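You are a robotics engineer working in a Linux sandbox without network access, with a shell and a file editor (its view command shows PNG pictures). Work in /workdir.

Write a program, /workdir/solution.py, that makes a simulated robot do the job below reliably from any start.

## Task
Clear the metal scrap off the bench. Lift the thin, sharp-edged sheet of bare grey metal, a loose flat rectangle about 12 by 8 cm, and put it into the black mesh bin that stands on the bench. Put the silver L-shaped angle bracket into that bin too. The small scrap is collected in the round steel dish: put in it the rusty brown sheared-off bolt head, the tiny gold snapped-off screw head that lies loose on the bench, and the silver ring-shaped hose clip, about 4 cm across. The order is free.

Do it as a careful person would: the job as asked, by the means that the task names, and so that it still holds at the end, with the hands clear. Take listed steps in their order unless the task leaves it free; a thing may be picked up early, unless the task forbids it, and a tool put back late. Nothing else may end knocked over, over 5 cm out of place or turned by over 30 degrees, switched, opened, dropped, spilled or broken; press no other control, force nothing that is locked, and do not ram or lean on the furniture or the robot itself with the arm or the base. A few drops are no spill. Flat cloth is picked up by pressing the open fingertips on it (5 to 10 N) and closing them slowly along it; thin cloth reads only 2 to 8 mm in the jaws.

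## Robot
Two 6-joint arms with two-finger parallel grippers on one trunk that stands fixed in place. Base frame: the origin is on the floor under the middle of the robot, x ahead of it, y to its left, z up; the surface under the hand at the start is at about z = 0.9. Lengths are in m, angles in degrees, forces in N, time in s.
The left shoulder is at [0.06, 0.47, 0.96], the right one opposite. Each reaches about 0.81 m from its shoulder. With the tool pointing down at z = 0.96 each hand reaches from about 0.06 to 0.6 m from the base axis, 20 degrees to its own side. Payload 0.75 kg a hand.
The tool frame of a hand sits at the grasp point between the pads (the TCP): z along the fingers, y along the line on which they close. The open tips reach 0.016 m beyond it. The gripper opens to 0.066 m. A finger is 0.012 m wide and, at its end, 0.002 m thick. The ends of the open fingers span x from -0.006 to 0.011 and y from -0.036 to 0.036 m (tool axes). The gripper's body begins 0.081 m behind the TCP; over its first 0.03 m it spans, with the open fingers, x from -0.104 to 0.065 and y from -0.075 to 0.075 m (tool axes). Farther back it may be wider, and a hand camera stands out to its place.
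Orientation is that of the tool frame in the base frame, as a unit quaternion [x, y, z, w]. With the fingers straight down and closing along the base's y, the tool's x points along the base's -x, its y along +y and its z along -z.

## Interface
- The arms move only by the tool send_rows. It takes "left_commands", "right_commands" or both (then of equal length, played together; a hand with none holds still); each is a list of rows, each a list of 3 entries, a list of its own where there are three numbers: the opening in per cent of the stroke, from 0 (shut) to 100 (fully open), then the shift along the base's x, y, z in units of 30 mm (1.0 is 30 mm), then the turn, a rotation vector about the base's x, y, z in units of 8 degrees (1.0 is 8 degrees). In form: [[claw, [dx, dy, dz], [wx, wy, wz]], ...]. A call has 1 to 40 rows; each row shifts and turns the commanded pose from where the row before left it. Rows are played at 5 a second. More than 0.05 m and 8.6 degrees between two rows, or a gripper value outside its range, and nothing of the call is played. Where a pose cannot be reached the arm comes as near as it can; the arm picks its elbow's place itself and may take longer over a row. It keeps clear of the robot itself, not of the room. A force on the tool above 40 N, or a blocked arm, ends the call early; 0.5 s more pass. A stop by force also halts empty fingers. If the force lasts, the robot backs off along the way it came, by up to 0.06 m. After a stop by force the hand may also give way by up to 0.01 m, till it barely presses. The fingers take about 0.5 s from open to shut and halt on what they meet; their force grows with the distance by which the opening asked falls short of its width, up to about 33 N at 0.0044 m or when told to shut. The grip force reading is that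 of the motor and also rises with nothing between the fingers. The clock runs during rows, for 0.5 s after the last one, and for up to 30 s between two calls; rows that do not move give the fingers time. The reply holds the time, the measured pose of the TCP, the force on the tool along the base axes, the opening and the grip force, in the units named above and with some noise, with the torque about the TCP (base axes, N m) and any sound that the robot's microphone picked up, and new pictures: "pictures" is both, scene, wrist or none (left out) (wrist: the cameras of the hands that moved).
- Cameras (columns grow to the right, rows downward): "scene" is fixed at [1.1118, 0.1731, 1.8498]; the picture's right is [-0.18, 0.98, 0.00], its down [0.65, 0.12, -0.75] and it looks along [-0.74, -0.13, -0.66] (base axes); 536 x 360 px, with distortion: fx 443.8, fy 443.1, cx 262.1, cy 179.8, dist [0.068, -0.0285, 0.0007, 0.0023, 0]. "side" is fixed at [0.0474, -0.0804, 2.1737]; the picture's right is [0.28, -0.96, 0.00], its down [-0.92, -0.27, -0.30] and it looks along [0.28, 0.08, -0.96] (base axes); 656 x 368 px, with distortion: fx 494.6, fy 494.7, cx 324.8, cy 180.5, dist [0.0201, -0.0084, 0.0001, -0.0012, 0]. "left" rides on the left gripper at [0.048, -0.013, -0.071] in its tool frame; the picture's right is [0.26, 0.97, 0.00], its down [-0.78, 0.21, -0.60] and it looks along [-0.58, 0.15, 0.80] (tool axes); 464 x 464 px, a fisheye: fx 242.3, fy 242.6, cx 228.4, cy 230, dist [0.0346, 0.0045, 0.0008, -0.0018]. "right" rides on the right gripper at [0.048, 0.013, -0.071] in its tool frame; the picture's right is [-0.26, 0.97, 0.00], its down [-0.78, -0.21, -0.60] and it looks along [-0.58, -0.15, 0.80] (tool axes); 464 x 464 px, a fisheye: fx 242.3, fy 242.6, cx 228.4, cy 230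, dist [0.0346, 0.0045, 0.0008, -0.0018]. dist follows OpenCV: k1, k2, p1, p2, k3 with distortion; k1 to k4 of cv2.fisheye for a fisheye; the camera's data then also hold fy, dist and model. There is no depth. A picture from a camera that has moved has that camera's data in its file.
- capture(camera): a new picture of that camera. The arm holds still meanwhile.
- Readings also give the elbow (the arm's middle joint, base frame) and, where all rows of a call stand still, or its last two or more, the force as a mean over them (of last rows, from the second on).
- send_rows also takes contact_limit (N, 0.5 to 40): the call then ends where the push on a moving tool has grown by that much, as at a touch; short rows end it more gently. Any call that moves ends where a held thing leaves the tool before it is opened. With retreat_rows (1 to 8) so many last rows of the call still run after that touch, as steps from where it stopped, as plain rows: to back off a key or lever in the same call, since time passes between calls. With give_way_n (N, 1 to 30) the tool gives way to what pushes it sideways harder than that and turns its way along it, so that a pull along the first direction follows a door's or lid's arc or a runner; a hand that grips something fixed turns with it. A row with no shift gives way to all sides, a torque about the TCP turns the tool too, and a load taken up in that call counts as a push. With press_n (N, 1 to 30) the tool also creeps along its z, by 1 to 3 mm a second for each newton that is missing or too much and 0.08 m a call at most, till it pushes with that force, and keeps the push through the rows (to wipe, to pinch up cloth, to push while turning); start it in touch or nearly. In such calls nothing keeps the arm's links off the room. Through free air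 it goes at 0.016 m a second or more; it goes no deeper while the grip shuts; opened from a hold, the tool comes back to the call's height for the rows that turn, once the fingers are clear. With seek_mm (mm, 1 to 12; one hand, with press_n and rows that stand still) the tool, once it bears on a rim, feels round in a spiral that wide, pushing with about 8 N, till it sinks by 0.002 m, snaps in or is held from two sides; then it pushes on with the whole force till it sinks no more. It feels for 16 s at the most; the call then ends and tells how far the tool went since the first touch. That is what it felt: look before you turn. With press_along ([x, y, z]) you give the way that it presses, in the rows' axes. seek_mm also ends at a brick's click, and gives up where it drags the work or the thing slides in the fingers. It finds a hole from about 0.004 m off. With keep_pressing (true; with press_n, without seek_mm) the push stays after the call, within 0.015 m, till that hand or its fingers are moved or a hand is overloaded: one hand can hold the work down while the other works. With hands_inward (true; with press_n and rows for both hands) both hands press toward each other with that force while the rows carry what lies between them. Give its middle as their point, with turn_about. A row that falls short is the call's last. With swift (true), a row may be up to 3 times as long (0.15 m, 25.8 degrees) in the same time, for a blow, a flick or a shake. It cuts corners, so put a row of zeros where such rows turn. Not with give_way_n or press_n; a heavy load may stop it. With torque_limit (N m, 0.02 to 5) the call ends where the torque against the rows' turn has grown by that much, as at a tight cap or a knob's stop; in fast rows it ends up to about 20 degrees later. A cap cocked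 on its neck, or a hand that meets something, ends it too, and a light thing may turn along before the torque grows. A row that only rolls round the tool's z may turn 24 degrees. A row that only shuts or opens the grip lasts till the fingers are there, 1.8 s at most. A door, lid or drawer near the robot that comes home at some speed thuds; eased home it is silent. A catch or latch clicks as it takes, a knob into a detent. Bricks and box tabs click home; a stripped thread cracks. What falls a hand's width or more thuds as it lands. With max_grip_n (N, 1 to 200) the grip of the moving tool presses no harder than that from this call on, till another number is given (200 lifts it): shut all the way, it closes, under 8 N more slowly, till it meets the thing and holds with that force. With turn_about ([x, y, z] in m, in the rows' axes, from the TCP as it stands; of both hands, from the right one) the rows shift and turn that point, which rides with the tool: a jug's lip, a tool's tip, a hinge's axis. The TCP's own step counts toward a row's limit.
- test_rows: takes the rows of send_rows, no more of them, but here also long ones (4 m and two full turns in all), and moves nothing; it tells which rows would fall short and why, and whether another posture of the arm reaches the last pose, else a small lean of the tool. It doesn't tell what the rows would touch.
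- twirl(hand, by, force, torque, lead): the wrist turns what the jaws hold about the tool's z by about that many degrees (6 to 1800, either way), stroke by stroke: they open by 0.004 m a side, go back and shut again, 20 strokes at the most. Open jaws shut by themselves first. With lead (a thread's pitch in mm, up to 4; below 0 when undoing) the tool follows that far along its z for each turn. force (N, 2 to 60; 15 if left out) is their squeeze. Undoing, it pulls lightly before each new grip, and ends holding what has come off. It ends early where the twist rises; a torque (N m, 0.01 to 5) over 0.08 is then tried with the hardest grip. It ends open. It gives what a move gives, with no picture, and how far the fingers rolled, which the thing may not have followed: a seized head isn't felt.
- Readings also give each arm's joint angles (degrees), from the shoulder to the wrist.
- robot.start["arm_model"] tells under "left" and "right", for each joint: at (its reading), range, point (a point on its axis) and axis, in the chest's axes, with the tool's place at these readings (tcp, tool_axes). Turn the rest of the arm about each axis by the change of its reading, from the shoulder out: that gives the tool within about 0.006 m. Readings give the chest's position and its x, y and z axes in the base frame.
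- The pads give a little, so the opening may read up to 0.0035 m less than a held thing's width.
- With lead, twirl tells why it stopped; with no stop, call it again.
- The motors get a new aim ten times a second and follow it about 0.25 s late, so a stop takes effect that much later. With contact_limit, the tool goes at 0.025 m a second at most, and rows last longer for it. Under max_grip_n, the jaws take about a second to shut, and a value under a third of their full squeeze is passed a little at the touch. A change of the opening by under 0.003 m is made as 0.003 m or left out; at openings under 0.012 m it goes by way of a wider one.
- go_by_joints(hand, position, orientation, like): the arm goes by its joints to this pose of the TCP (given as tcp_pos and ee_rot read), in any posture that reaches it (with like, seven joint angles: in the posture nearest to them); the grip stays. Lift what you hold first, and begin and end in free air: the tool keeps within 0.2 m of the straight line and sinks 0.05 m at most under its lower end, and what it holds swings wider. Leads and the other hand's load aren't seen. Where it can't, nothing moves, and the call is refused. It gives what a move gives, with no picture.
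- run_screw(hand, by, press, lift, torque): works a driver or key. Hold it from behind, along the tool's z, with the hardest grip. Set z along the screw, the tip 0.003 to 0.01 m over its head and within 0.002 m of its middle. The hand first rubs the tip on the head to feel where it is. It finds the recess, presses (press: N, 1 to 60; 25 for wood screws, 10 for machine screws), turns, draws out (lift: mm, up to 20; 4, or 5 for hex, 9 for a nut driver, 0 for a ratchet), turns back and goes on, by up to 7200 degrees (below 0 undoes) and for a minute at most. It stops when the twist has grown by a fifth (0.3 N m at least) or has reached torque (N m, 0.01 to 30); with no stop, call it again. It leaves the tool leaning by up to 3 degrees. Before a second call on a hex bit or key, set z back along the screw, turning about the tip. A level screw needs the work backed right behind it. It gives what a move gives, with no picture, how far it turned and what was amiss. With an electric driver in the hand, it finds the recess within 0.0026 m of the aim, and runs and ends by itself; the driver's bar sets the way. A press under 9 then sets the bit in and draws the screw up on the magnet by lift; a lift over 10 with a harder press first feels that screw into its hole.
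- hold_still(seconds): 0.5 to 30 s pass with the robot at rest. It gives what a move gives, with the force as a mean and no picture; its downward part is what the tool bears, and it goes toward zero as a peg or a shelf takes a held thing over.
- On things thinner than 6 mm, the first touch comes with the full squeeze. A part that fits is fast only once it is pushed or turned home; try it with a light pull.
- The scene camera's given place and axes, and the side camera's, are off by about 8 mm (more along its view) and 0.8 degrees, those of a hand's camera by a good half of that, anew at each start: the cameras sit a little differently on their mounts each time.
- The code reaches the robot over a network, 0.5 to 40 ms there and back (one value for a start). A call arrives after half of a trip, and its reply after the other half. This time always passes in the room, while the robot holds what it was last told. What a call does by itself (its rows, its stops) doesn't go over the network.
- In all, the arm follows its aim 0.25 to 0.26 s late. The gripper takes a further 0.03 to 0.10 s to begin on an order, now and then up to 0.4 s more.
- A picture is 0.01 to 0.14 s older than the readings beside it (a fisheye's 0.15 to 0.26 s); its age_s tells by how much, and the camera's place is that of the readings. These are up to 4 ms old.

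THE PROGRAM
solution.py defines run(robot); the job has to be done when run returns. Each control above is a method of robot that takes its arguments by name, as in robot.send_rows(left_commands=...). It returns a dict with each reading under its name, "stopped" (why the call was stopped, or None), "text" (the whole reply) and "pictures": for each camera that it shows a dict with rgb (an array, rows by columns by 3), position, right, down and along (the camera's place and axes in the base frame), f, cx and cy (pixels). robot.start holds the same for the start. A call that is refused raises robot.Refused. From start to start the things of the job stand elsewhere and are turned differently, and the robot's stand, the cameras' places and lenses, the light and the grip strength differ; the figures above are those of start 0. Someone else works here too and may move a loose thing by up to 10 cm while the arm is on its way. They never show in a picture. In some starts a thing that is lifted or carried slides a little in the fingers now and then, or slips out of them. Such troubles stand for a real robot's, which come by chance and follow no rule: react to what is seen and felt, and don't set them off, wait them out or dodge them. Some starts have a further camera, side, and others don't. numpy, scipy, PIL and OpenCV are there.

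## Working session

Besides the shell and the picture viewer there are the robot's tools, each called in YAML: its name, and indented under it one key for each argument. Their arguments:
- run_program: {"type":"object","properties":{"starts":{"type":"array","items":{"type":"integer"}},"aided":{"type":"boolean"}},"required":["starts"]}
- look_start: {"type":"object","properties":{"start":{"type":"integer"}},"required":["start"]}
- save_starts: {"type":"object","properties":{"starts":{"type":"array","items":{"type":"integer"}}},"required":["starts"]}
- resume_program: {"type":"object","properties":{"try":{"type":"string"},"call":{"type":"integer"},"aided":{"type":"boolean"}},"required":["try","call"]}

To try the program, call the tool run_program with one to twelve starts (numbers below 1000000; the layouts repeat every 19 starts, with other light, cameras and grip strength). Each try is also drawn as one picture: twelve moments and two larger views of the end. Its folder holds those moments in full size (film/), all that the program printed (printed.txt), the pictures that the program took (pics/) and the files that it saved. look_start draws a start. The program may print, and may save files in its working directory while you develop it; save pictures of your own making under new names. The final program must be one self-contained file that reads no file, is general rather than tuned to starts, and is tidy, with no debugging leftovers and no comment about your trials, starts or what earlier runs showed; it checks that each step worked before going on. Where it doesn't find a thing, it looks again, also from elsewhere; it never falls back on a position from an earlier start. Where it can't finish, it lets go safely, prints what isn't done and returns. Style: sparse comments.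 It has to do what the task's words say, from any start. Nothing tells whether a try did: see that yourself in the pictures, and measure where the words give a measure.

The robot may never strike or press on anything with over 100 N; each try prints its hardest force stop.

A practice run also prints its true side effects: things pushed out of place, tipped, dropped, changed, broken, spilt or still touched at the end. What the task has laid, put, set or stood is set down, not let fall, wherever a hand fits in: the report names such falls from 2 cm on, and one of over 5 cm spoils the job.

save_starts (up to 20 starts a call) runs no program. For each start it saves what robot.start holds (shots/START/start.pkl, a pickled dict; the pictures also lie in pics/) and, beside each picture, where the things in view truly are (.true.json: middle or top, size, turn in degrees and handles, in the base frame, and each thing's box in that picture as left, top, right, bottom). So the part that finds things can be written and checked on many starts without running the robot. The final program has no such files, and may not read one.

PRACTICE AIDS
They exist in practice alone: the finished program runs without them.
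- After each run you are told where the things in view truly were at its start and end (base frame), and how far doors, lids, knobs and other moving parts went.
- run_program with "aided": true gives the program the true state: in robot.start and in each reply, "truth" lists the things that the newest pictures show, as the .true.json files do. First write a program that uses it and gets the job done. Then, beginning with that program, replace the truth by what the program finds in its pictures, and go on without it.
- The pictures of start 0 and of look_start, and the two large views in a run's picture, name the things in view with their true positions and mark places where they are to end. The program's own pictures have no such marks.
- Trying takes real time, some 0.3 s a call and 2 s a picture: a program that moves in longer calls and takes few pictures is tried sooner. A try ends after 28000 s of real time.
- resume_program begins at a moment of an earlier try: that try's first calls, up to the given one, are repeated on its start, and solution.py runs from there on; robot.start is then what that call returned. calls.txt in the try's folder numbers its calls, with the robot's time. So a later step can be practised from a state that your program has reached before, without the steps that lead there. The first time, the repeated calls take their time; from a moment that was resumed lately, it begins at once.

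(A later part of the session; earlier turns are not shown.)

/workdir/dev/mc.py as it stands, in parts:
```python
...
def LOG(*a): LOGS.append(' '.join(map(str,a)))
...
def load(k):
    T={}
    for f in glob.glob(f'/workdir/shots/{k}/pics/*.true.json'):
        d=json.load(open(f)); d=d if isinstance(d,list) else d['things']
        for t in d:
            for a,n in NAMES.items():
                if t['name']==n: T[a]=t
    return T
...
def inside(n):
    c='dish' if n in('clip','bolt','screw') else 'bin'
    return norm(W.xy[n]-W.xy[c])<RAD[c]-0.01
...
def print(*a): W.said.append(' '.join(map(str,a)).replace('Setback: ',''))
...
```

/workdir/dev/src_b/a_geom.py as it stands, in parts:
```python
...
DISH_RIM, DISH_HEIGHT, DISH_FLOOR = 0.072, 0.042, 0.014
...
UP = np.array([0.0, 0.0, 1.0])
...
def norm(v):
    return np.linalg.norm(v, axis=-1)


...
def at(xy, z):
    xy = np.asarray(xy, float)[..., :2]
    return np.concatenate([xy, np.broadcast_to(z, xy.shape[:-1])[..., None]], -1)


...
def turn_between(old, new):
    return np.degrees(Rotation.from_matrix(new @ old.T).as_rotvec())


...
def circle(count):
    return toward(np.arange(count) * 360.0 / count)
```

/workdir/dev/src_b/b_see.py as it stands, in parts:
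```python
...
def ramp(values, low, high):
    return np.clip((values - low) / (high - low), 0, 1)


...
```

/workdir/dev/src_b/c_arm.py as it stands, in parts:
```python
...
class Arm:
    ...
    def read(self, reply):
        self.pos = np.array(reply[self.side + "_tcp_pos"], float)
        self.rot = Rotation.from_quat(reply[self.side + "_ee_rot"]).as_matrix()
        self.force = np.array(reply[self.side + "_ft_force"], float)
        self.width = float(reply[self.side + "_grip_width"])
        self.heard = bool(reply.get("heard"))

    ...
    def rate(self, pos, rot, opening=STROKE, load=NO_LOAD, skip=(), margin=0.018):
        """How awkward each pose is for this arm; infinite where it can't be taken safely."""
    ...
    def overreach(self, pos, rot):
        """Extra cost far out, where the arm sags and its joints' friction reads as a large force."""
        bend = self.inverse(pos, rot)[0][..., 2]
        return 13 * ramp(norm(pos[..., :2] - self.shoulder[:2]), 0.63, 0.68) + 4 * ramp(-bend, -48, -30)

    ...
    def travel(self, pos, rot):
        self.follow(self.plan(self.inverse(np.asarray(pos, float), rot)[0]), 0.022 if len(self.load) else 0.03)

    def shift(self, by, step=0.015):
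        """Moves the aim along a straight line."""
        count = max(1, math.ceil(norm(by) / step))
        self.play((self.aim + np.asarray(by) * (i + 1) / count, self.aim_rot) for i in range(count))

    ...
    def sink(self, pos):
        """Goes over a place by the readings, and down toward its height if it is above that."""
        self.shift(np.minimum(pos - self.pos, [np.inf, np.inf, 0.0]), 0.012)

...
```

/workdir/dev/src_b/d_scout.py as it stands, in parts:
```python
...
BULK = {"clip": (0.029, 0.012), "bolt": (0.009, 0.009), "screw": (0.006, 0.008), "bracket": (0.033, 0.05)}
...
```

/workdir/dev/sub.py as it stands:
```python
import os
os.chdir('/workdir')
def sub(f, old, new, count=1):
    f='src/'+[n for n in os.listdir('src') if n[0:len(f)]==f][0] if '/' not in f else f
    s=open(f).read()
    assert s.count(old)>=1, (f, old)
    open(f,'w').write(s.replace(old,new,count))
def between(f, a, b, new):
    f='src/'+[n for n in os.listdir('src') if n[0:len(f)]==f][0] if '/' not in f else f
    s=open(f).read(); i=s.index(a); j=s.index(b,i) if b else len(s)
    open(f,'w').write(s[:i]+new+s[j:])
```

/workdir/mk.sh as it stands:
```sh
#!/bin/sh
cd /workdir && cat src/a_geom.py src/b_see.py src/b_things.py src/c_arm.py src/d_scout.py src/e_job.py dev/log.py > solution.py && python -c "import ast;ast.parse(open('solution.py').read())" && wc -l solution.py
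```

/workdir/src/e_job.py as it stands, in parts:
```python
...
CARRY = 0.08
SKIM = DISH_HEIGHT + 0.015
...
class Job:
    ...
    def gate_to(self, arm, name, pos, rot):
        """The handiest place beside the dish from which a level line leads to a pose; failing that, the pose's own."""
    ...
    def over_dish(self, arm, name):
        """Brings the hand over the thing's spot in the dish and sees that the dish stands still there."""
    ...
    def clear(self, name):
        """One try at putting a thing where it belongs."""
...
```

```bash
cd /workdir && cat > dev/t52.py <<'E'
import glob,re,sys,numpy as np
pat=sys.argv[1]
rim=[];inside=[];dish=[];nsteps=[]
for f in sorted(glob.glob('runs/%s_start*/log.txt'%pat)):
    L=open(f).read().split('\n'); name=None; seq=[]
    for l in L:
        w=l.split()
        if len(w)>2 and w[1]=='grip': name=w[2]
        if len(w)>2 and w[1]=='skim':
            n=[float(x) for x in re.findall(r'-?\d+\.\d*',l)]
            r,dz=n[0],-n[3]
            reach={'clip':0.03,'bolt':0.015,'screw':0.015}[name]
            if abs(r-0.072)<reach+0.01: rim.append((dz,f[9:17],name,r))
            if r<0.08: inside.append(dz)
        if len(w)>2 and w[1]=='dish' and '[' in l:
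            dish.append((f[9:17],name,l.split()[-1]))
P=[0,2,10,50,90,98,100]
print('dz near rim',np.percentile([r[0] for r in rim],P).round(1),len(rim)); print(sorted(rim)[:5])
print('dz inside',np.percentile(inside,P).round(1))
print([d for d in dish if d[2]=='None'],len(dish))
print(np.percentile([float(d[2]) for d in dish if d[2]!='None'],P))
E
python dev/t52.py 032; grep -n -B25 -A12 "out of reach" runs/032_start524/log.txt | cut -c1-420 | head -70
```

```text
dz near rim [-20.2 -11.3  -5.2  -0.3   6.8  14.4  15.4] 83
[(-20.2, 'start528', 'bolt', 0.088), (-17.3, 'start521', 'screw', 0.085), (-7.9, 'start526', 'clip', 0.105), (-6.3, 'start523', 'bolt', 0.086), (-5.8, 'start523', 'clip', 0.108)]
dz inside [-17.1  -7.   -2.6  -0.2   3.2  11.1  15.4]
[] 48
[0.6    0.7316 0.764  0.89   0.963  0.99   0.99  ]
212-299 check bin [0.502, 0.11 ], 0.87 {'bin': [0.50145552, 0.11061015], 'dish': [0.488, 0.436]} [0.507 0.127]
213-303 aim bracket [ 0.4622 -0.2853  0.964 ] [ 0.4756, -0.2682], 0.86, 42
214-308 gentle 0.0019 [-3.7 -1.9  3.1]
215-309 grip bracket 0.0015 [-2.4 -1.5  3.2]
216-311 hand over bracket [ 0.308 -0.     0.933] 8.7
217-314 feel 11.5 [ -20.4 -944.6    5.9] [ 0.7 -0.7  0. ]
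218-315 feel 11.5 [ -17.4 -944.6    7.4] [ 0.8 -0.5  0. ]
219-316 feel 11.6 [ -14.3 -944.7    9.6] [ 0.7 -0.6  0. ]
220-323 hover bracket left 3.5 [ 0.311 -0.002  0.933] 10.0 180.0 0
221-327 steady bracket [ 0.3031, -0.0293], 0.85, -92, 'flat'
222-329 steady bracket [ 0.3032, -0.0293], 0.85, -92, 'flat'
223-330 check bin [0.502, 0.108], 0.89 {'bin': [0.50145552, 0.11061015], 'dish': [0.488, 0.436]} [0.507 0.127]
224-334 aim bracket [ 0.3036 -0.0043  0.9766] [ 0.3051, -0.0292], 0.87, -92
225-339 gentle 0.0019 [-2.6  6.   0.5]
226-340 grip bracket 0.0015 [-0.9 -0.3  3.1]
227-342 check bin [0.502, 0.108], 0.89 {'bin': [0.50145552, 0.11061015], 'dish': [0.488, 0.436]} [0.507 0.127]
228-343 TEXT time_s: 494.7
229-left_tcp_pos: [0.4902, 0.1263, 1.2846]
230-left_ee_rot: [0.345, 0.841, -0.114, 0.402]
231-left_ft_force: [1.1, -2.4, 5.7]
232-left_wrist_torque: [0.27, 0.26, -0.01]
233-left_grip_width: 0.0015
234-left_grasp_force: 31.5
235-left_joint angles: [38.8, 27.5, 0.0, 16.3, -0.5, 86.9, -6.1]
236-left_elbow: [0.209, 0.35, 1.1992]
237:left hand out of reach, approached as far as the arm can: row 37 row 37: the arm is stretched; short by 0.012 m and 7.0 degrees
238-right_tcp_pos: [0.3038, -0.4684, 1.1531]
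239-right_ee_rot: [-0.003, 1.0, 0.002, -0.008]
240-right_ft_force: [3.6, 0.5, 0.7]
241-right_wrist_torque: [-0.02, -0.07, 0.0]
242-right_grip_width: 0.0657
243-right_grasp_force: 0.0
244-right_joint angles: [0.3, -18.6, 0.0, 91.2, 0.2, 108.3, 0.0]
245-right_elbow: [0.0211, -0.47, 1.263]
246-left joints allow a turn about the tool's z of: [170.0, -180.0]
247-chest position: [0.0001, 0.0001, 0.9599]
248-chest axes: [[1.0, 0.0, 0.0], [0.0, 1.0, 0.0], [0.0, 0.0, 1.0]] [0.49598632 0.13550057 1.2836833 ] [0.4902 0.1263 1.2846]
249-343 
250:343 PRINT Setback: the left arm did not get there out of reach.
251-345 feel 27.6 [   3.6 -956.2    7. ] [1.4 2.1 0. ]
252-346 feel 20.5 [   1.3 -949.1    6.1] [1.6 0.6 0. ]
253-347 feel 18.7 [   2.5 -947.3    6.6] [0.6 0.9 0. ]
254-348 feel 14.9 [   1.7 -943.5    6.3] [0.  0.1 0. ]
255-349 feel 12.8 [   2.6 -941.4    6.4] [-0.5 -0.2  0. ]
256-350 feel 8.8 [   1.6 -937.4    5.5] [-0.5 -0.8  0. ]
257-351 feel 8.7 [   4.5 -937.3    6.1] [-0.9 -0.1  0. ]
258-352 feel 5.0 [   3.8 -933.6    6.4] [-0.9 -0.1  0. ]
259-353 feel 4.1 [   5.9 -932.7   11.1] [-1.  0.  0.]
260-354 feel 2.9 [   7.7 -931.5   15. ] [-2.1  0.4  0. ]
261-355 feel 2.8 [  10.6 -931.4   17.9] [-2.2  0.5  0. ]
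262-363 search left [ 0.27 -0.    1.07] {'bracket': [ 0.303, -0.029], 0.82}
```

```bash
cd /workdir && grep -h "gate\|skim\| dish \[" runs/032_start517/log.txt runs/032_start523/log.txt| cut -c1-120 | head -80
```

```text
32 gate [0.454 0.13  0.974] [0.452 0.128 0.975] [0.55  0.226]
33 skim 0.136 [115.8  95.7  -0.2] [ 18.8 -16.8   2.6]
34 skim 0.105 [92.8 73.9 -6.2] [-8.3  5.8 -7.9]
35 skim 0.075 [ 71.   54.2 -11. ] [-17.2  12.4  -4.2]
36 skim 0.047 [47.4 37.8  0.6] [-17.4   9.9  -2.8]
37 skim 0.02 [23.  19.9  0.1] [-21.6  11.3  -5.9]
38 skim 0.019 [-0.5  1.6  0.1] [-25.   12.1  -6.8]
40 dish [0.569 0.224 0.974] [0.549, 0.228], 0.95
40 skim 0.021 [-0.6  1.6 -0. ] [-23.6  12.3  -7.1]
98 gate [0.467 0.146 0.973] [0.466 0.144 0.975] [0.549 0.228]
99 skim 0.116 [ 59.3 101.   -0.9] [ 21.6 -18.6   4. ]
100 skim 0.087 [42.6 77.1  0.3] [ 17.6 -12.6   2.9]
101 skim 0.059 [28.3 47.7 -0.1] [ 20.4 -13.    3. ]
102 skim 0.037 [14.1 21.8  0. ] [ 21.8 -12.3   3.7]
103 skim 0.03 [-0.3 -0.6 -5.2] [-10.4   4.2  -7.3]
104 skim 0.029 [-1.7  0.1 -4.4] [15.  -7.5  7.3]
105 skim 0.031 [ 0.7 -1.   7. ] [ 21.5 -10.3   4.8]
106 skim 0.031 [ 0.8 -0.9  2.2] [-7.9  3.7 -8. ]
108 dish [0.525 0.248 0.971] [0.546, 0.227], 0.9
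108 skim 0.03 [ 0.7 -0.8  1.7] [-5.3  3.4 -7.4]
161 gate [0.466 0.147 0.973] [0.465 0.147 0.992] [0.546 0.227]
162 skim 0.113 [56.6 60.9 -3.5] [ 4.5 -3.6  6.8]
163 skim 0.085 [38.2 39.6  1.4] [-5.8  3.7  2.8]
164 skim 0.056 [18.7 17.5  3.2] [-22.2  13.   -6.7]
165 skim 0.028 [-0.9 -1.6 -0.3] [-23.9  13.1  -6.7]
167 dish [0.524 0.209 0.973] [0.546, 0.224], 0.87
167 skim 0.026 [-1.1 -1.5 -0.2] [-21.9  11.5  -6.7]
36 gate [0.354 0.347 0.973] [0.349 0.348 0.995] [0.49  0.347]
37 skim 0.133 [146.7  15.6  -4.8] [ 1.5 -1.1  7.4]
38 skim 0.108 [121.3  10.2   5.8] [-13.9   3.8  -4. ]
39 skim 0.077 [90.4  8.8 -0.7] [-15.    4.7  -5.2]
40 skim 0.047 [59.9  5.9  0.7] [-16.4   3.7  -5.7]
41 skim 0.019 [29.6  2.6  0.2] [-18.9   5.1  -5.5]
42 skim 0.018 [0.4 0.5 0.7] [-20.3   4.9  -5.7]
44 dish [0.503 0.36  0.972] [0.494, 0.339], 0.92
44 skim 0.023 [ 4.1 -7.5  0.5] [-19.4   4.3  -6.3]
45 skim 0.022 [-1.9 -2.6 -0.1] [-20.3   6.7  -6.3]
47 dish [0.509 0.355 0.973] [0.495, 0.337], 0.94
47 skim 0.023 [-2.1 -2.5 -0.2] [-18.7   5.5  -5.1]
97 gate [0.383 0.367 0.974] [0.38  0.367 0.996] [0.495 0.337]
98 skim 0.113 [ 79.2 -30.6  -5.8] [ 2.6 -1.   6.8]
99 skim 0.086 [ 53.1 -22.2   6.3] [-15.5   4.5  -5.1]
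100 skim 0.057 [ 26.3 -12.3  -0. ] [-17.2   4.8  -5.4]
101 skim 0.03 [-0.1  0.7  0.8] [-18.3   5.5  -5.6]
103 dish [0.465 0.334 0.973] [0.493, 0.333], 0.95
103 skim 0.028 [-0.4  0.9  0.7] [-16.6   4.5  -5.8]
155 gate [0.38  0.333 0.974] [0.375 0.333 0.996] [0.493 0.333]
156 skim 0.111 [108.6 -28.7  -5.9] [ 2.5 -1.1  7.4]
157 skim 0.085 [ 82.4 -22.8   5.5] [-16.3   3.2  -4.3]
158 skim 0.056 [ 52.  -15.2   1.5] [-17.5   4.   -4.6]
159 skim 0.033 [22.8 -8.1  0.4] [-19.7   4.6  -5.5]
160 skim 0.03 [0.2 0.5 0.3] [-21.    5.6  -6.6]
162 dish [0.491 0.303 0.974] [0.486, 0.332], 0.77
162 skim 0.03 [-7.1 -0.3  0.3] [-21.1   5.5  -4.7]
163 skim 0.03 [-3.1  0.1  6.3] [17.4 -3.7  2.6]
164 skim 0.03 [-1.7  0.2  6.3] [19.8 -4.6  0.4]
165 skim 0.03 [ 1.2 -0.1  2.7] [14.8 -2.9 -1.9]
171 dish [0.302 0.346 1.098] [0.488, 0.341], 0.6
172 gate [0.375 0.341 0.974] [0.373 0.342 1.   ] [0.488 0.341]
173 skim 0.113 [110.7 -29.6  -0.8] [ 3.1 -1.7  6.9]
174 skim 0.085 [ 83.2 -23.4   4.5] [-15.8   4.3  -4.5]
175 skim 0.058 [ 54.4 -15.9   1.2] [-17.2   4.1  -4.7]
176 skim 0.036 [25.8 -6.9 -0.1] [-18.8   4.9  -5.9]
177 skim 0.029 [ 0.2 -0.3 -0.1] [-21.2   5.1  -5. ]
179 dish [0.486 0.312 0.974] [0.492, 0.333], 0.84
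179 skim 0.022 [ 3.8 -8.1 -0.1] [-19.3   4.5  -4.4]
180 skim 0.029 [-1.2 -0.7  0.1] [-21.3   5.1  -6.1]
182 dish [0.491 0.304 0.974] [0.488, 0.332], 0.78
182 skim 0.028 [-1.3 -0.6  0. ] [-19.8   5.2  -5.7]
```

```bash
cd /workdir && python - <<'E'
import glob,re
for f in sorted(glob.glob('runs/032_start*/log.txt')):
    L=open(f).read().split('\n'); name=None; seq=[]
    def flush():
        if seq and (min(s[1] for s in seq if s[1] is not None)<-7 or max(s[1] for s in seq if s[1] is not None)>9): print(f[9:17],name,' '.join('|%s|'%s[0] if s[1] is None else '%d:%+d'%(s[0]*1e3,s[1]) for s in seq))
        seq.clear()
    for l in L:
        w=l.split()
        if len(w)>2 and w[1]=='grip': flush(); name=w[2]
        if len(w)>2 and w[1]=='skim':
            n=[float(x) for x in re.findall(r'-?\d+\.\d*',l)]; seq.append((n[0],-n[3]))
        if len(w)>2 and w[1]=='gate':
            n=[float(x) for x in re.findall(r'-?\d+\.\d*',l)]; seq.append(('gate %.2f,%.2f z%+d dish %.2f,%.2f'%(n[0],n[1],(n[5]-n[2])*1e3,n[6],n[7]),None))
        if len(w)>2 and w[1]=='dish' and '[' in l: seq.append(('look',None))
    flush()
E
```

```text
start517 clip |gate 0.45,0.13 z+1 dish 0.55,0.23| 136:+0 105:+6 75:+11 47:+0 20:+0 19:+0 |look| 21:+0
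start518 clip |gate 0.40,0.14 z+6 dish 0.52,0.20| 137:+0 107:+9 78:+3 46:+0 19:+0 15:+0 19:+1 |look| 17:+1 18:+0 |look| 17:+0
start518 screw |gate 0.44,0.13 z+2 dish 0.52,0.21| 113:+0 84:+4 54:+12 33:+0 |look| 36:+0
start521 screw |gate 0.42,0.19 z+19 dish 0.45,0.30| 114:+5 85:-17 57:+0 33:+2 30:+0 |look| 29:+0
start522 clip |gate 0.36,0.07 z+10 dish 0.48,0.14| 136:+0 108:+4 79:+10 49:+0 19:+0 16:+0 |look| 18:+0
start522 screw |gate 0.37,0.08 z+11 dish 0.47,0.14| 113:+0 83:+14 56:+1 33:+0 |look| 35:+0
start526 clip |gate 0.46,0.12 z+27 dish 0.53,0.24| 135:-12 105:-7 76:+7 48:+3 21:+7 18:+2 |look| 20:-17 18:+12 20:+11 18:-6 18:-2 |look| 17:-2
start526 bolt |gate 0.42,0.23 z+29 dish 0.53,0.23| 115:+4 89:-5 59:+0 33:+0 30:+0 |look| 24:+0 29:-8 30:-8 31:-2 |look| 31:-1
start526 screw |gate 0.45,0.15 z+17 dish 0.53,0.23| 113:-5 83:+0 55:+15 29:+5 29:-1 |look| 27:-1
start527 clip |gate 0.38,0.08 z+4 dish 0.49,0.15| 137:+0 108:+7 78:+4 49:+0 20:+0 14:+0 18:+0 |look| 19:+0 20:-7 19:-6 20:+4 20:+4 19:-5 18:-2 |look| 20:-2
start527 screw |gate 0.40,0.10 z+5 dish 0.49,0.16| 113:+0 84:+14 55:+0 32:+0 |look| 34:+0
start528 bolt |gate 0.45,0.10 z+19 dish 0.48,0.22| 116:+3 88:-20 60:+1 35:+1 24:+1 31:+0 |look| 26:+0
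```

```bash
cd /workdir && cat > dev/p61.py <<'E'
import sys; sys.path.insert(0,'/workdir/dev')
from sub import *
between('e', "    def gate_to(self, arm, name, pos, rot):", "    def over_dish(self, arm, name):", '''    def gate_to(self, arm, name, pos, rot):
        """The handiest start of a level line to a pose over the dish, far enough out for the soft arm to dip once."""
        gates = at(self.room.dish + (DISH_RIM + BULK[name][0] + 0.06) * circle(24), pos[2])
        way = np.linspace(gates, pos, 8)
        way = np.concatenate([way, way[:3] - 0.02 * UP, way[:1] + (CARRY - SKIM) * UP])
        cost = arm.rate(way, np.broadcast_to(rot, way.shape + (3,)), arm.width, arm.load).sum(0) / 4
        cost += arm.overreach(gates, rot) + norm(gates - arm.pos) / 0.04
        cost += 6 * ramp(self.room.edge + 0.06 - gates[:, 0], 0, 0.03)
        return gates[np.argmin(cost)] if np.isfinite(cost.min()) else pos

    def skim_in(self, arm, name, pos, rot):
        """Carries the thing in just above the rim, so that it hasn't far to fall if it slips."""
        turning = norm(turn_between(arm.aim_rot, rot))
        if norm(arm.pos - pos) > 0.05 or turning > 25:
            gate = self.gate_to(arm, name, pos, rot)
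            arm.travel(gate + (CARRY - SKIM) * UP, rot)
            LOG("gate", gate.round(3), arm.pos.round(3), self.room.dish.round(3))
            arm.sink(gate)
        elif turning > 1:
            arm.travel(arm.aim, rot)
        for _ in range(10):
            left = pos - arm.pos
            LOG("skim", round(norm(arm.pos[:2] - self.room.dish), 3), (left * 1e3).round(1), arm.force)
            if norm(left) < 0.006:
                break
            arm.shift(at(left * 0.025 / max(norm(left), 0.025), left[2]))

''')
E
python dev/p61.py && ./mk.sh && (for ks in 0,1,2,3,4,5,6,7,8,9 10,11,12,13,14,15,16,17,18; do G=1 timeout 570 python dev/mc.py none,dish,clip 1:2 $ks > /tmp/md_$ks.txt 2>&1 & done; wait); cat /tmp/md_*.txt | grep -v "^gate" | cut -c1-110 | awk '{print $1}' | sort | uniq -c; cat /tmp/md_*.txt | grep "^gate" | python -c "
import sys,re,numpy as np
a=np.array([[float(x) for x in re.findall(r'-?\d+\.\d*',l)] for l in sys.stdin])
d=a[:,:2]-a[:,6:8]
print(len(a),'fallbacks',(np.hypot(*d.T)<0.1).sum())
print('x',np.percentile(a[:,0],[0,5,50,95,100]),'y',np.percentile(a[:,1],[0,5,50,95,100]))
print('bearing',np.unique(np.round(np.degrees(np.arctan2(d[:,1],d[:,0]))%360/15)*15,return_counts=True))
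"
```

```text
1764 solution.py
     57 ok
171 fallbacks 3
x [0.308  0.3225 0.377  0.475  0.555 ] y [0.027  0.064  0.194  0.4345 0.476 ]
bearing (array([  0.,  90., 105., 120., 135., 150., 165., 180., 195., 210., 225.,
       240., 255.]), array([ 3,  1,  2,  3,  4, 14,  7, 23, 30, 21, 38, 19,  6]))
```

```bash
cd /workdir && python - <<'E'
import glob,json,numpy as np
JOB={'box cover plate','waste paper basket','angle bracket','sheared bolt head','steel parts dish','snapped screw head','hose clip'}
for k in range(19):
    T={}
    for f in glob.glob(f'shots/{k}/pics/*.true.json'):
        d=json.load(open(f)); d=d if isinstance(d,list) else d['things']
        for t in d: T[t['name']]=t
    dish=np.array(T['steel parts dish']['centre'][:2])
    out=[]
    for n,t in T.items():
        if n in JOB or 'centre' not in t: continue
        c=np.array(t['centre']); s=np.array(t.get('size',[0,0,0]))
        if np.linalg.norm(c[:2]-dish)-np.hypot(*s[:2])/2<0.22 and c[2]>0.89: out.append((n,c.round(2).tolist(),s.round(2).tolist()))
    print(k,dish,out)
E
python - <<'E'
from PIL import Image, ImageDraw
import glob,os
os.chdir('/workdir')
fs=[f'shots/{k}/pics/000_scene.png' for k in (0,3,4,7,9,11)]
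im=Image.new('RGB',(3*536,2*360))
for i,f in enumerate(fs):
    im.paste(Image.open(f).convert('RGB').resize((536,360)),((i%3)*536,(i//3)*360))
im.save('pics/a.png')
E
```

```text
0 [0.484 0.115] []
1 [0.458 0.262] []
2 [0.487 0.232] []
3 [0.502 0.377] []
4 [0.549 0.228] []
5 [0.521 0.209] []
6 [0.499 0.243] []
7 [0.486 0.419] []
8 [0.451 0.299] []
9 [0.475 0.134] []
10 [0.492 0.338] []
11 [0.498 0.458] []
12 [0.455 0.194] []
13 [0.531 0.233] []
14 [0.498 0.153] []
15 [0.477 0.216] []
16 [0.536 0.184] []
17 [0.541 0.333] []
18 [0.5  0.37] []
```

View /workdir/pics/a.png

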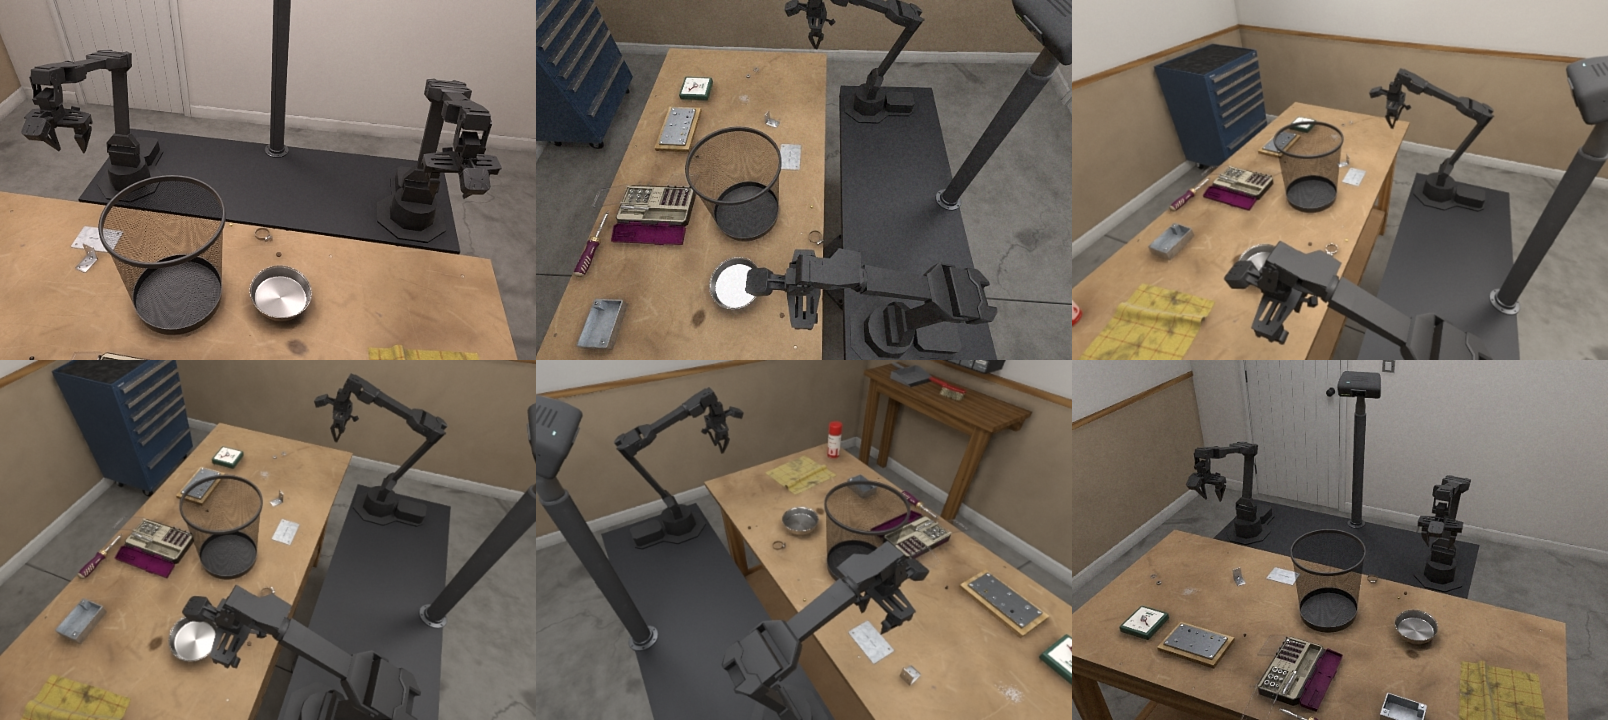

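run_program:
  starts: [500,529,530,531,532,533,534,535,540,545,547,564]

```text
start 500: the program ran to its end; ended at 518 s after 410 calls; force stops 0; side effects: none; picture: runs/033_start500/film.png
truly, at the start (base frame, m): box cover plate middle [0.38, -0.32, 0.901], turned -90.0 degrees; waste paper basket middle [0.53, -0.1, 1.045], turned -90.0 degrees; angle bracket middle [0.451, -0.339, 0.925], turned -162.0 degrees; sheared bolt head middle [0.382, 0.31, 0.905], turned 115.0 degrees; steel parts dish middle [0.499, 0.243, 0.921], turned -166.0 degrees; snapped screw head middle [0.261, -0.039, 0.904], turned 114.0 degrees; hose clip middle [0.37, 0.224, 0.906], turned -1.0 degrees
truly, at the end (base frame, m): box cover plate middle [0.532, -0.116, 0.923], turned -17.0 degrees; waste paper basket middle [0.532, -0.098, 1.045], turned -90.0 degrees; angle bracket middle [0.448, -0.113, 0.921], turned -107.0 degrees; sheared bolt head middle [0.473, 0.264, 0.919], turned 96.0 degrees; steel parts dish middle [0.499, 0.244, 0.921], turned -166.0 degrees; snapped screw head middle [0.468, 0.218, 0.918], turned 134.0 degrees; hose clip middle [0.526, 0.25, 0.92], turned 123.0 degrees
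truly, parts that move: gauge spindle turns from 0 (shut) to 122 (open) degrees: 0 at the start, 0 to 0 on the way, 0 at the end; red peak hand turns from 0 (shut) to 124 (open) degrees: 0 at the start, 0 to 0 on the way, 0 at the end; purple case lid turns from 0 (shut) to 191 (open) degrees: 190.6 at the start, 190.6 to 190.6 on the way, 190.6 at the end; clear bit cover turns from 0 (shut) to 200 (open) degrees: 200 at the start, 200 to 200 on the way, 200 at the end
Setback: the sheet is not where it was seen.
All the scrap is cleared.

start 529: the program ran to its end; ended at 441 s after 350 calls; force stops 0; side effects: none; picture: runs/033_start529/film.png
truly, at the start (base frame, m): box cover plate middle [0.43, -0.42, 0.901], turned -90.0 degrees; waste paper basket middle [0.606, -0.248, 1.045], turned 0.0 degrees; angle bracket middle [0.438, -0.559, 0.925], turned 104.0 degrees; sheared bolt head middle [0.408, 0.26, 0.905], turned -40.0 degrees; steel parts dish middle [0.536, 0.184, 0.921], turned -82.0 degrees; snapped screw head middle [0.372, -0.049, 0.904], turned 111.0 degrees; hose clip middle [0.443, 0.015, 0.906], turned -10.0 degrees
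truly, at the end (base frame, m): box cover plate middle [0.619, -0.282, 0.905], turned 111.0 degrees; waste paper basket middle [0.606, -0.249, 1.045], turned 0.0 degrees; angle bracket middle [0.578, -0.2, 0.906], turned -155.0 degrees; sheared bolt head middle [0.512, 0.205, 0.919], turned -53.0 degrees; steel parts dish middle [0.537, 0.184, 0.921], turned -82.0 degrees; snapped screw head middle [0.513, 0.167, 0.918], turned 71.0 degrees; hose clip middle [0.564, 0.18, 0.92], turned 59.0 degrees
truly, parts that move: purple case lid turns from 0 (shut) to 191 (open) degrees: 190.6 at the start, 190.6 to 190.6 on the way, 190.6 at the end; clear bit cover turns from 0 (shut) to 200 (open) degrees: 200 at the start, 200 to 200 on the way, 200 at the end
All the scrap is cleared.

start 530: the program ran to its end; ended at 572 s after 430 calls; force stops 0; side effects: none; picture: runs/033_start530/film.png
truly, at the start (base frame, m): box cover plate middle [0.43, -0.17, 0.901], turned -90.0 degrees; waste paper basket middle [0.566, 0.1, 1.045], turned 89.0 degrees; angle bracket middle [0.523, -0.325, 0.925], turned 54.0 degrees; sheared bolt head middle [0.511, 0.445, 0.905], turned 27.0 degrees; steel parts dish middle [0.541, 0.333, 0.921], turned 83.0 degrees; snapped screw head middle [0.375, 0.129, 0.904], turned 90.0 degrees; hose clip middle [0.337, 0.217, 0.906], turned 60.0 degrees
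truly, at the end (base frame, m): box cover plate middle [0.535, 0.085, 0.905], turned 172.0 degrees; waste paper basket middle [0.559, 0.103, 1.045], turned 88.0 degrees; angle bracket middle [0.631, 0.106, 0.929], turned -75.0 degrees; steel parts dish middle [0.563, 0.338, 0.921], turned 85.0 degrees; hose clip middle [0.573, 0.343, 0.92], turned -48.0 degrees
truly, parts that move: clear bit cover turns from 0 (shut) to 200 (open) degrees: 200 at the start, 200 to 200 on the way, 200 at the end; gauge spindle turns from 0 (shut) to 122 (open) degrees: 0 at the start, 0 to 0 on the way, 0 at the end; red peak hand turns from 0 (shut) to 124 (open) degrees: 0 at the start, 0 to 0 on the way, 0 at the end; purple case lid turns from 0 (shut) to 191 (open) degrees: 190.6 at the start, 190.6 to 190.6 on the way, 190.6 at the end
Setback: the clip is no longer under the hand.
All the scrap is cleared.

start 531: the program ran to its end; ended at 479 s after 369 calls; force stops 0; side effects: none; picture: runs/033_start531/film.png
truly, at the start (base frame, m): box cover plate middle [0.38, -0.12, 0.901], turned -90.0 degrees; waste paper basket middle [0.53, 0.1, 1.045], turned -90.0 degrees; angle bracket middle [0.459, -0.278, 0.925], turned 56.0 degrees; sheared bolt head middle [0.255, 0.357, 0.905], turned -8.0 degrees; steel parts dish middle [0.5, 0.37, 0.921], turned -90.0 degrees; snapped screw head middle [0.257, 0.148, 0.904], turned 48.0 degrees; hose clip middle [0.38, 0.365, 0.906], turned -136.0 degrees; ten millimetre washer middle [0.57, -0.615, 0.901], turned -65.0 degrees; ten millimetre nut middle [0.6, -0.565, 0.904], turned -90.0 degrees
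truly, at the end (base frame, m): box cover plate middle [0.521, 0.132, 0.905], turned 48.0 degrees; waste paper basket middle [0.531, 0.101, 1.045], turned -90.0 degrees; angle bracket middle [0.547, 0.065, 0.929], turned 43.0 degrees; sheared bolt head middle [0.475, 0.392, 0.919], turned -29.0 degrees; steel parts dish middle [0.5, 0.37, 0.921], turned -90.0 degrees; hose clip middle [0.512, 0.371, 0.92], turned -108.0 degrees; ten millimetre washer middle [0.57, -0.615, 0.901], turned -65.0 degrees; ten millimetre nut middle [0.6, -0.565, 0.904], turned -90.0 degrees
truly, parts that move: purple case lid turns from 0 (shut) to 191 (open) degrees: 190.6 at the start, 190.6 to 190.6 on the way, 190.6 at the end; clear bit cover turns from 0 (shut) to 200 (open) degrees: 200 at the start, 200 to 200 on the way, 200 at the end; gauge spindle turns from 0 (shut) to 122 (open) degrees: 0 at the start, 0 to 0 on the way, 0 at the end; red peak hand turns from 0 (shut) to 124 (open) degrees: 0 at the start, 0 to 0 on the way, 0 at the end
All the scrap is cleared.

start 532: the program ran to its end; ended at 465 s after 364 calls; force stops 0; side effects: none; picture: runs/033_start532/film.png
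truly, at the start (base frame, m): box cover plate middle [0.38, -0.42, 0.901], turned -90.0 degrees; waste paper basket middle [0.517, -0.136, 1.045], turned 179.0 degrees; angle bracket middle [0.465, -0.41, 0.925], turned -13.0 degrees; sheared bolt head middle [0.343, 0.09, 0.905], turned -147.0 degrees; steel parts dish middle [0.484, 0.115, 0.921], turned 11.0 degrees; snapped screw head middle [0.26, -0.064, 0.904], turned 51.0 degrees; hose clip middle [0.283, 0.036, 0.906], turned 137.0 degrees
truly, at the end (base frame, m): box cover plate middle [0.501, -0.108, 0.905], turned -56.0 degrees; waste paper basket middle [0.515, -0.135, 1.045], turned 179.0 degrees; angle bracket middle [0.484, -0.213, 0.921], turned -78.0 degrees; sheared bolt head middle [0.454, 0.133, 0.919], turned -146.0 degrees; steel parts dish middle [0.484, 0.114, 0.921], turned 12.0 degrees; snapped screw head middle [0.458, 0.085, 0.918], turned 137.0 degrees; hose clip middle [0.502, 0.116, 0.92], turned -108.0 degrees
truly, parts that move: purple case lid turns from 0 (shut) to 191 (open) degrees: 190.6 at the start, 190.6 to 190.6 on the way, 190.6 at the end; clear bit cover turns from 0 (shut) to 200 (open) degrees: 200 at the start, 200 to 200 on the way, 200 at the end
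Setback: the clip is no longer under the hand.
All the scrap is cleared.

start 533: the program ran to its end; ended at 450 s after 356 calls; force stops 0; side effects: none; picture: runs/033_start533/film.png
truly, at the start (base frame, m): box cover plate middle [0.38, -0.32, 0.901], turned -90.0 degrees; waste paper basket middle [0.553, -0.115, 1.045], turned 180.0 degrees; angle bracket middle [0.466, -0.317, 0.925], turned -75.0 degrees; sheared bolt head middle [0.296, 0.21, 0.905], turned 175.0 degrees; steel parts dish middle [0.458, 0.262, 0.921], turned -76.0 degrees; snapped screw head middle [0.317, 0.11, 0.904], turned 31.0 degrees; hose clip middle [0.27, 0.011, 0.906], turned 1.0 degrees
truly, at the end (base frame, m): box cover plate middle [0.588, -0.139, 0.905], turned -132.0 degrees; waste paper basket middle [0.557, -0.114, 1.045], turned 180.0 degrees; angle bracket middle [0.473, -0.104, 0.921], turned -161.0 degrees; sheared bolt head middle [0.431, 0.276, 0.919], turned 151.0 degrees; steel parts dish middle [0.458, 0.261, 0.921], turned -75.0 degrees; snapped screw head middle [0.431, 0.237, 0.918], turned 84.0 degrees; hose clip middle [0.473, 0.261, 0.92], turned -105.0 degrees
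truly, parts that move: clear bit cover turns from 0 (shut) to 200 (open) degrees: 200 at the start, 200 to 200 on the way, 200 at the end; purple case lid turns from 0 (shut) to 191 (open) degrees: 190.6 at the start, 190.6 to 190.6 on the way, 190.6 at the end
Setback: the clip is no longer under the hand.
Setback: the clip is not where it was seen.
All the scrap is cleared.

start 534: the program ran to its end; ended at 408 s after 329 calls; force stops 0; side effects: none; picture: runs/033_start534/film.png
truly, at the start (base frame, m): box cover plate middle [0.38, -0.32, 0.901], turned -90.0 degrees; waste paper basket middle [0.53, -0.1, 1.045], turned -90.0 degrees; angle bracket middle [0.498, -0.466, 0.925], turned 122.0 degrees; sheared bolt head middle [0.334, 0.2, 0.905], turned -80.0 degrees; steel parts dish middle [0.487, 0.232, 0.921], turned 95.0 degrees; snapped screw head middle [0.322, -0.012, 0.904], turned -75.0 degrees; hose clip middle [0.309, 0.101, 0.906], turned 27.0 degrees
truly, at the end (base frame, m): box cover plate middle [0.522, -0.064, 0.905], turned -149.0 degrees; waste paper basket middle [0.532, -0.098, 1.045], turned -90.0 degrees; angle bracket middle [0.542, -0.146, 0.929], turned 59.0 degrees; sheared bolt head middle [0.461, 0.252, 0.919], turned -90.0 degrees; steel parts dish middle [0.487, 0.232, 0.921], turned 95.0 degrees; snapped screw head middle [0.458, 0.21, 0.918], turned -26.0 degrees; hose clip middle [0.506, 0.232, 0.92], turned 88.0 degrees
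truly, parts that move: purple case lid turns from 0 (shut) to 191 (open) degrees: 190.6 at the start, 190.6 to 190.6 on the way, 190.6 at the end; gauge spindle turns from 0 (shut) to 122 (open) degrees: 0 at the start, 0 to 0 on the way, 0 at the end; clear bit cover turns from 0 (shut) to 200 (open) degrees: 200 at the start, 200 to 200 on the way, 200 at the end
All the scrap is cleared.

start 535: the program ran to its end; ended at 527 s after 386 calls; force stops 0; side effects: none; picture: runs/033_start535/film.png
truly, at the start (base frame, m): box cover plate middle [0.38, -0.12, 0.901], turned -90.0 degrees; waste paper basket middle [0.508, 0.127, 1.045], turned -174.0 degrees; angle bracket middle [0.461, -0.289, 0.925], turned 157.0 degrees; sheared bolt head middle [0.363, 0.452, 0.905], turned -68.0 degrees; steel parts dish middle [0.502, 0.377, 0.921], turned -70.0 degrees; snapped screw head middle [0.29, 0.095, 0.904], turned -149.0 degrees; hose clip middle [0.272, 0.211, 0.906], turned -147.0 degrees; ten millimetre washer middle [0.57, -0.615, 0.901], turned -65.0 degrees; ten millimetre nut middle [0.6, -0.565, 0.904], turned -90.0 degrees
truly, at the end (base frame, m): box cover plate middle [0.517, 0.16, 0.905], turned 76.0 degrees; waste paper basket middle [0.507, 0.134, 1.045], turned -174.0 degrees; angle bracket middle [0.467, 0.08, 0.906], turned 157.0 degrees; sheared bolt head middle [0.467, 0.374, 0.919], turned -71.0 degrees; steel parts dish middle [0.499, 0.378, 0.921], turned -70.0 degrees; hose clip middle [0.522, 0.398, 0.92], turned 117.0 degrees; ten millimetre washer middle [0.57, -0.615, 0.901], turned -65.0 degrees; ten millimetre nut middle [0.6, -0.565, 0.904], turned -90.0 degrees
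truly, parts that move: gauge spindle turns from 0 (shut) to 122 (open) degrees: 0 at the start, 0 to 0 on the way, 0 at the end; purple case lid turns from 0 (shut) to 191 (open) degrees: 190.6 at the start, 190.6 to 190.6 on the way, 190.6 at the end; clear bit cover turns from 0 (shut) to 200 (open) degrees: 200 at the start, 200 to 200 on the way, 200 at the end; red peak hand turns from 0 (shut) to 124 (open) degrees: 0 at the start, 0 to 0 on the way, 0 at the end
All the scrap is cleared.

start 540: the program ran to its end; ended at 484 s after 373 calls; force stops 0; side effects: none; picture: runs/033_start540/film.png
truly, at the start (base frame, m): box cover plate middle [0.38, -0.32, 0.901], turned -90.0 degrees; waste paper basket middle [0.521, -0.111, 1.045], turned -98.0 degrees; angle bracket middle [0.397, -0.435, 0.925], turned -80.0 degrees; sheared bolt head middle [0.326, 0.24, 0.905], turned -19.0 degrees; steel parts dish middle [0.451, 0.299, 0.921], turned -33.0 degrees; snapped screw head middle [0.323, -0.097, 0.904], turned 148.0 degrees; hose clip middle [0.296, -0.002, 0.906], turned -12.0 degrees
truly, at the end (base frame, m): box cover plate middle [0.495, -0.08, 0.905], turned -130.0 degrees; waste paper basket middle [0.523, -0.108, 1.045], turned -98.0 degrees; angle bracket middle [0.541, -0.153, 0.929], turned -3.0 degrees; sheared bolt head middle [0.429, 0.322, 0.919], turned -31.0 degrees; steel parts dish middle [0.45, 0.3, 0.921], turned -33.0 degrees; snapped screw head middle [0.428, 0.285, 0.918], turned 13.0 degrees; hose clip middle [0.475, 0.303, 0.92], turned 73.0 degrees
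truly, parts that move: purple case lid turns from 0 (shut) to 191 (open) degrees: 190.6 at the start, 190.6 to 190.6 on the way, 190.6 at the end; gauge spindle turns from 0 (shut) to 122 (open) degrees: 0 at the start, 0 to 0 on the way, 0 at the end; red peak hand turns from 0 (shut) to 124 (open) degrees: 0 at the start, 0 to 0 on the way, 0 at the end; clear bit cover turns from 0 (shut) to 200 (open) degrees: 200 at the start, 200 to 200 on the way, 200 at the end
All the scrap is cleared.

start 545: the program ran to its end; ended at 505 s after 394 calls; force stops 0; side effects: none; picture: runs/033_start545/film.png
truly, at the start (base frame, m): box cover plate middle [0.43, -0.37, 0.901], turned -90.0 degrees; waste paper basket middle [0.58, -0.15, 1.045], turned -90.0 degrees; angle bracket middle [0.509, -0.335, 0.925], turned 19.0 degrees; sheared bolt head middle [0.316, 0.213, 0.905], turned 163.0 degrees; steel parts dish middle [0.531, 0.233, 0.921], turned 26.0 degrees; snapped screw head middle [0.415, -0.118, 0.904], turned 166.0 degrees; hose clip middle [0.438, 0.09, 0.906], turned 171.0 degrees
truly, at the end (base frame, m): box cover plate middle [0.421, -0.14, 0.901], turned -116.0 degrees; waste paper basket middle [0.58, -0.15, 1.045], turned -90.0 degrees; angle bracket middle [0.498, -0.117, 0.921], turned -147.0 degrees; sheared bolt head middle [0.505, 0.25, 0.919], turned 149.0 degrees; steel parts dish middle [0.532, 0.23, 0.921], turned 27.0 degrees; snapped screw head middle [0.505, 0.207, 0.918], turned -125.0 degrees; hose clip middle [0.54, 0.228, 0.92], turned -101.0 degrees
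truly, parts that move: purple case lid turns from 0 (shut) to 191 (open) degrees: 190.6 at the start, 190.6 to 190.6 on the way, 190.6 at the end; clear bit cover turns from 0 (shut) to 200 (open) degrees: 200 at the start, 200 to 200 on the way, 200 at the end
Setback: the right arm did not get there (stopped in row 12 (right hand): the held thing left the tool; the commanded pose is now the measured one).
Setback: there is no way to take the sheet.
Setback: there is no way to take the sheet.
Not done: sheet

start 547: the program ran to its end; ended at 421 s after 345 calls; force stops 0; side effects: none; picture: runs/033_start547/film.png
truly, at the start (base frame, m): box cover plate middle [0.38, -0.37, 0.901], turned -90.0 degrees; waste paper basket middle [0.533, -0.165, 1.045], turned 86.0 degrees; angle bracket middle [0.469, -0.482, 0.925], turned 89.0 degrees; sheared bolt head middle [0.451, 0.074, 0.905], turned 1.0 degrees; steel parts dish middle [0.477, 0.216, 0.921], turned 11.0 degrees; snapped screw head middle [0.373, 0.014, 0.904], turned -56.0 degrees; hose clip middle [0.281, -0.046, 0.906], turned 100.0 degrees
truly, at the end (base frame, m): box cover plate middle [0.563, -0.164, 0.907], turned 141.0 degrees; waste paper basket middle [0.531, -0.168, 1.045], turned 86.0 degrees; angle bracket middle [0.612, -0.155, 0.929], turned -146.0 degrees; sheared bolt head middle [0.451, 0.237, 0.919], turned -37.0 degrees; steel parts dish middle [0.475, 0.216, 0.921], turned 10.0 degrees; snapped screw head middle [0.447, 0.199, 0.918], turned -75.0 degrees; hose clip middle [0.498, 0.215, 0.92], turned 102.0 degrees
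truly, parts that move: purple case lid turns from 0 (shut) to 191 (open) degrees: 190.6 at the start, 190.6 to 190.6 on the way, 190.6 at the end; clear bit cover turns from 0 (shut) to 200 (open) degrees: 200 at the start, 200 to 200 on the way, 200 at the end; gauge spindle turns from 0 (shut) to 122 (open) degrees: 0 at the start, 0 to 0 on the way, 0 at the end; red peak hand turns from 0 (shut) to 124 (open) degrees: 0 at the start, 0 to 0 on the way, 0 at the end
All the scrap is cleared.

start 564: the program ran to its end; ended at 588 s after 431 calls; force stops 0; side effects: none; picture: runs/033_start564/film.png
truly, at the start (base frame, m): box cover plate middle [0.43, -0.37, 0.901], turned -90.0 degrees; waste paper basket middle [0.58, -0.15, 1.045], turned -90.0 degrees; angle bracket middle [0.509, -0.335, 0.925], turned 19.0 degrees; sheared bolt head middle [0.316, 0.213, 0.905], turned 163.0 degrees; steel parts dish middle [0.531, 0.233, 0.921], turned 26.0 degrees; snapped screw head middle [0.415, -0.118, 0.904], turned 166.0 degrees; hose clip middle [0.438, 0.09, 0.906], turned 171.0 degrees
truly, at the end (base frame, m): box cover plate middle [0.56, -0.132, 0.907], turned -96.0 degrees; waste paper basket middle [0.579, -0.148, 1.045], turned -90.0 degrees; angle bracket middle [0.584, -0.177, 0.929], turned 115.0 degrees; sheared bolt head middle [0.508, 0.251, 0.919], turned 150.0 degrees; steel parts dish middle [0.531, 0.232, 0.921], turned 27.0 degrees; hose clip middle [0.541, 0.23, 0.92], turned -101.0 degrees
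truly, parts that move: purple case lid turns from 0 (shut) to 191 (open) degrees: 190.6 at the start, 190.6 to 190.6 on the way, 190.6 at the end; clear bit cover turns from 0 (shut) to 200 (open) degrees: 200 at the start, 200 to 200 on the way, 200 at the end
Setback: the bracket is not where it was seen.
All the scrap is cleared.
```

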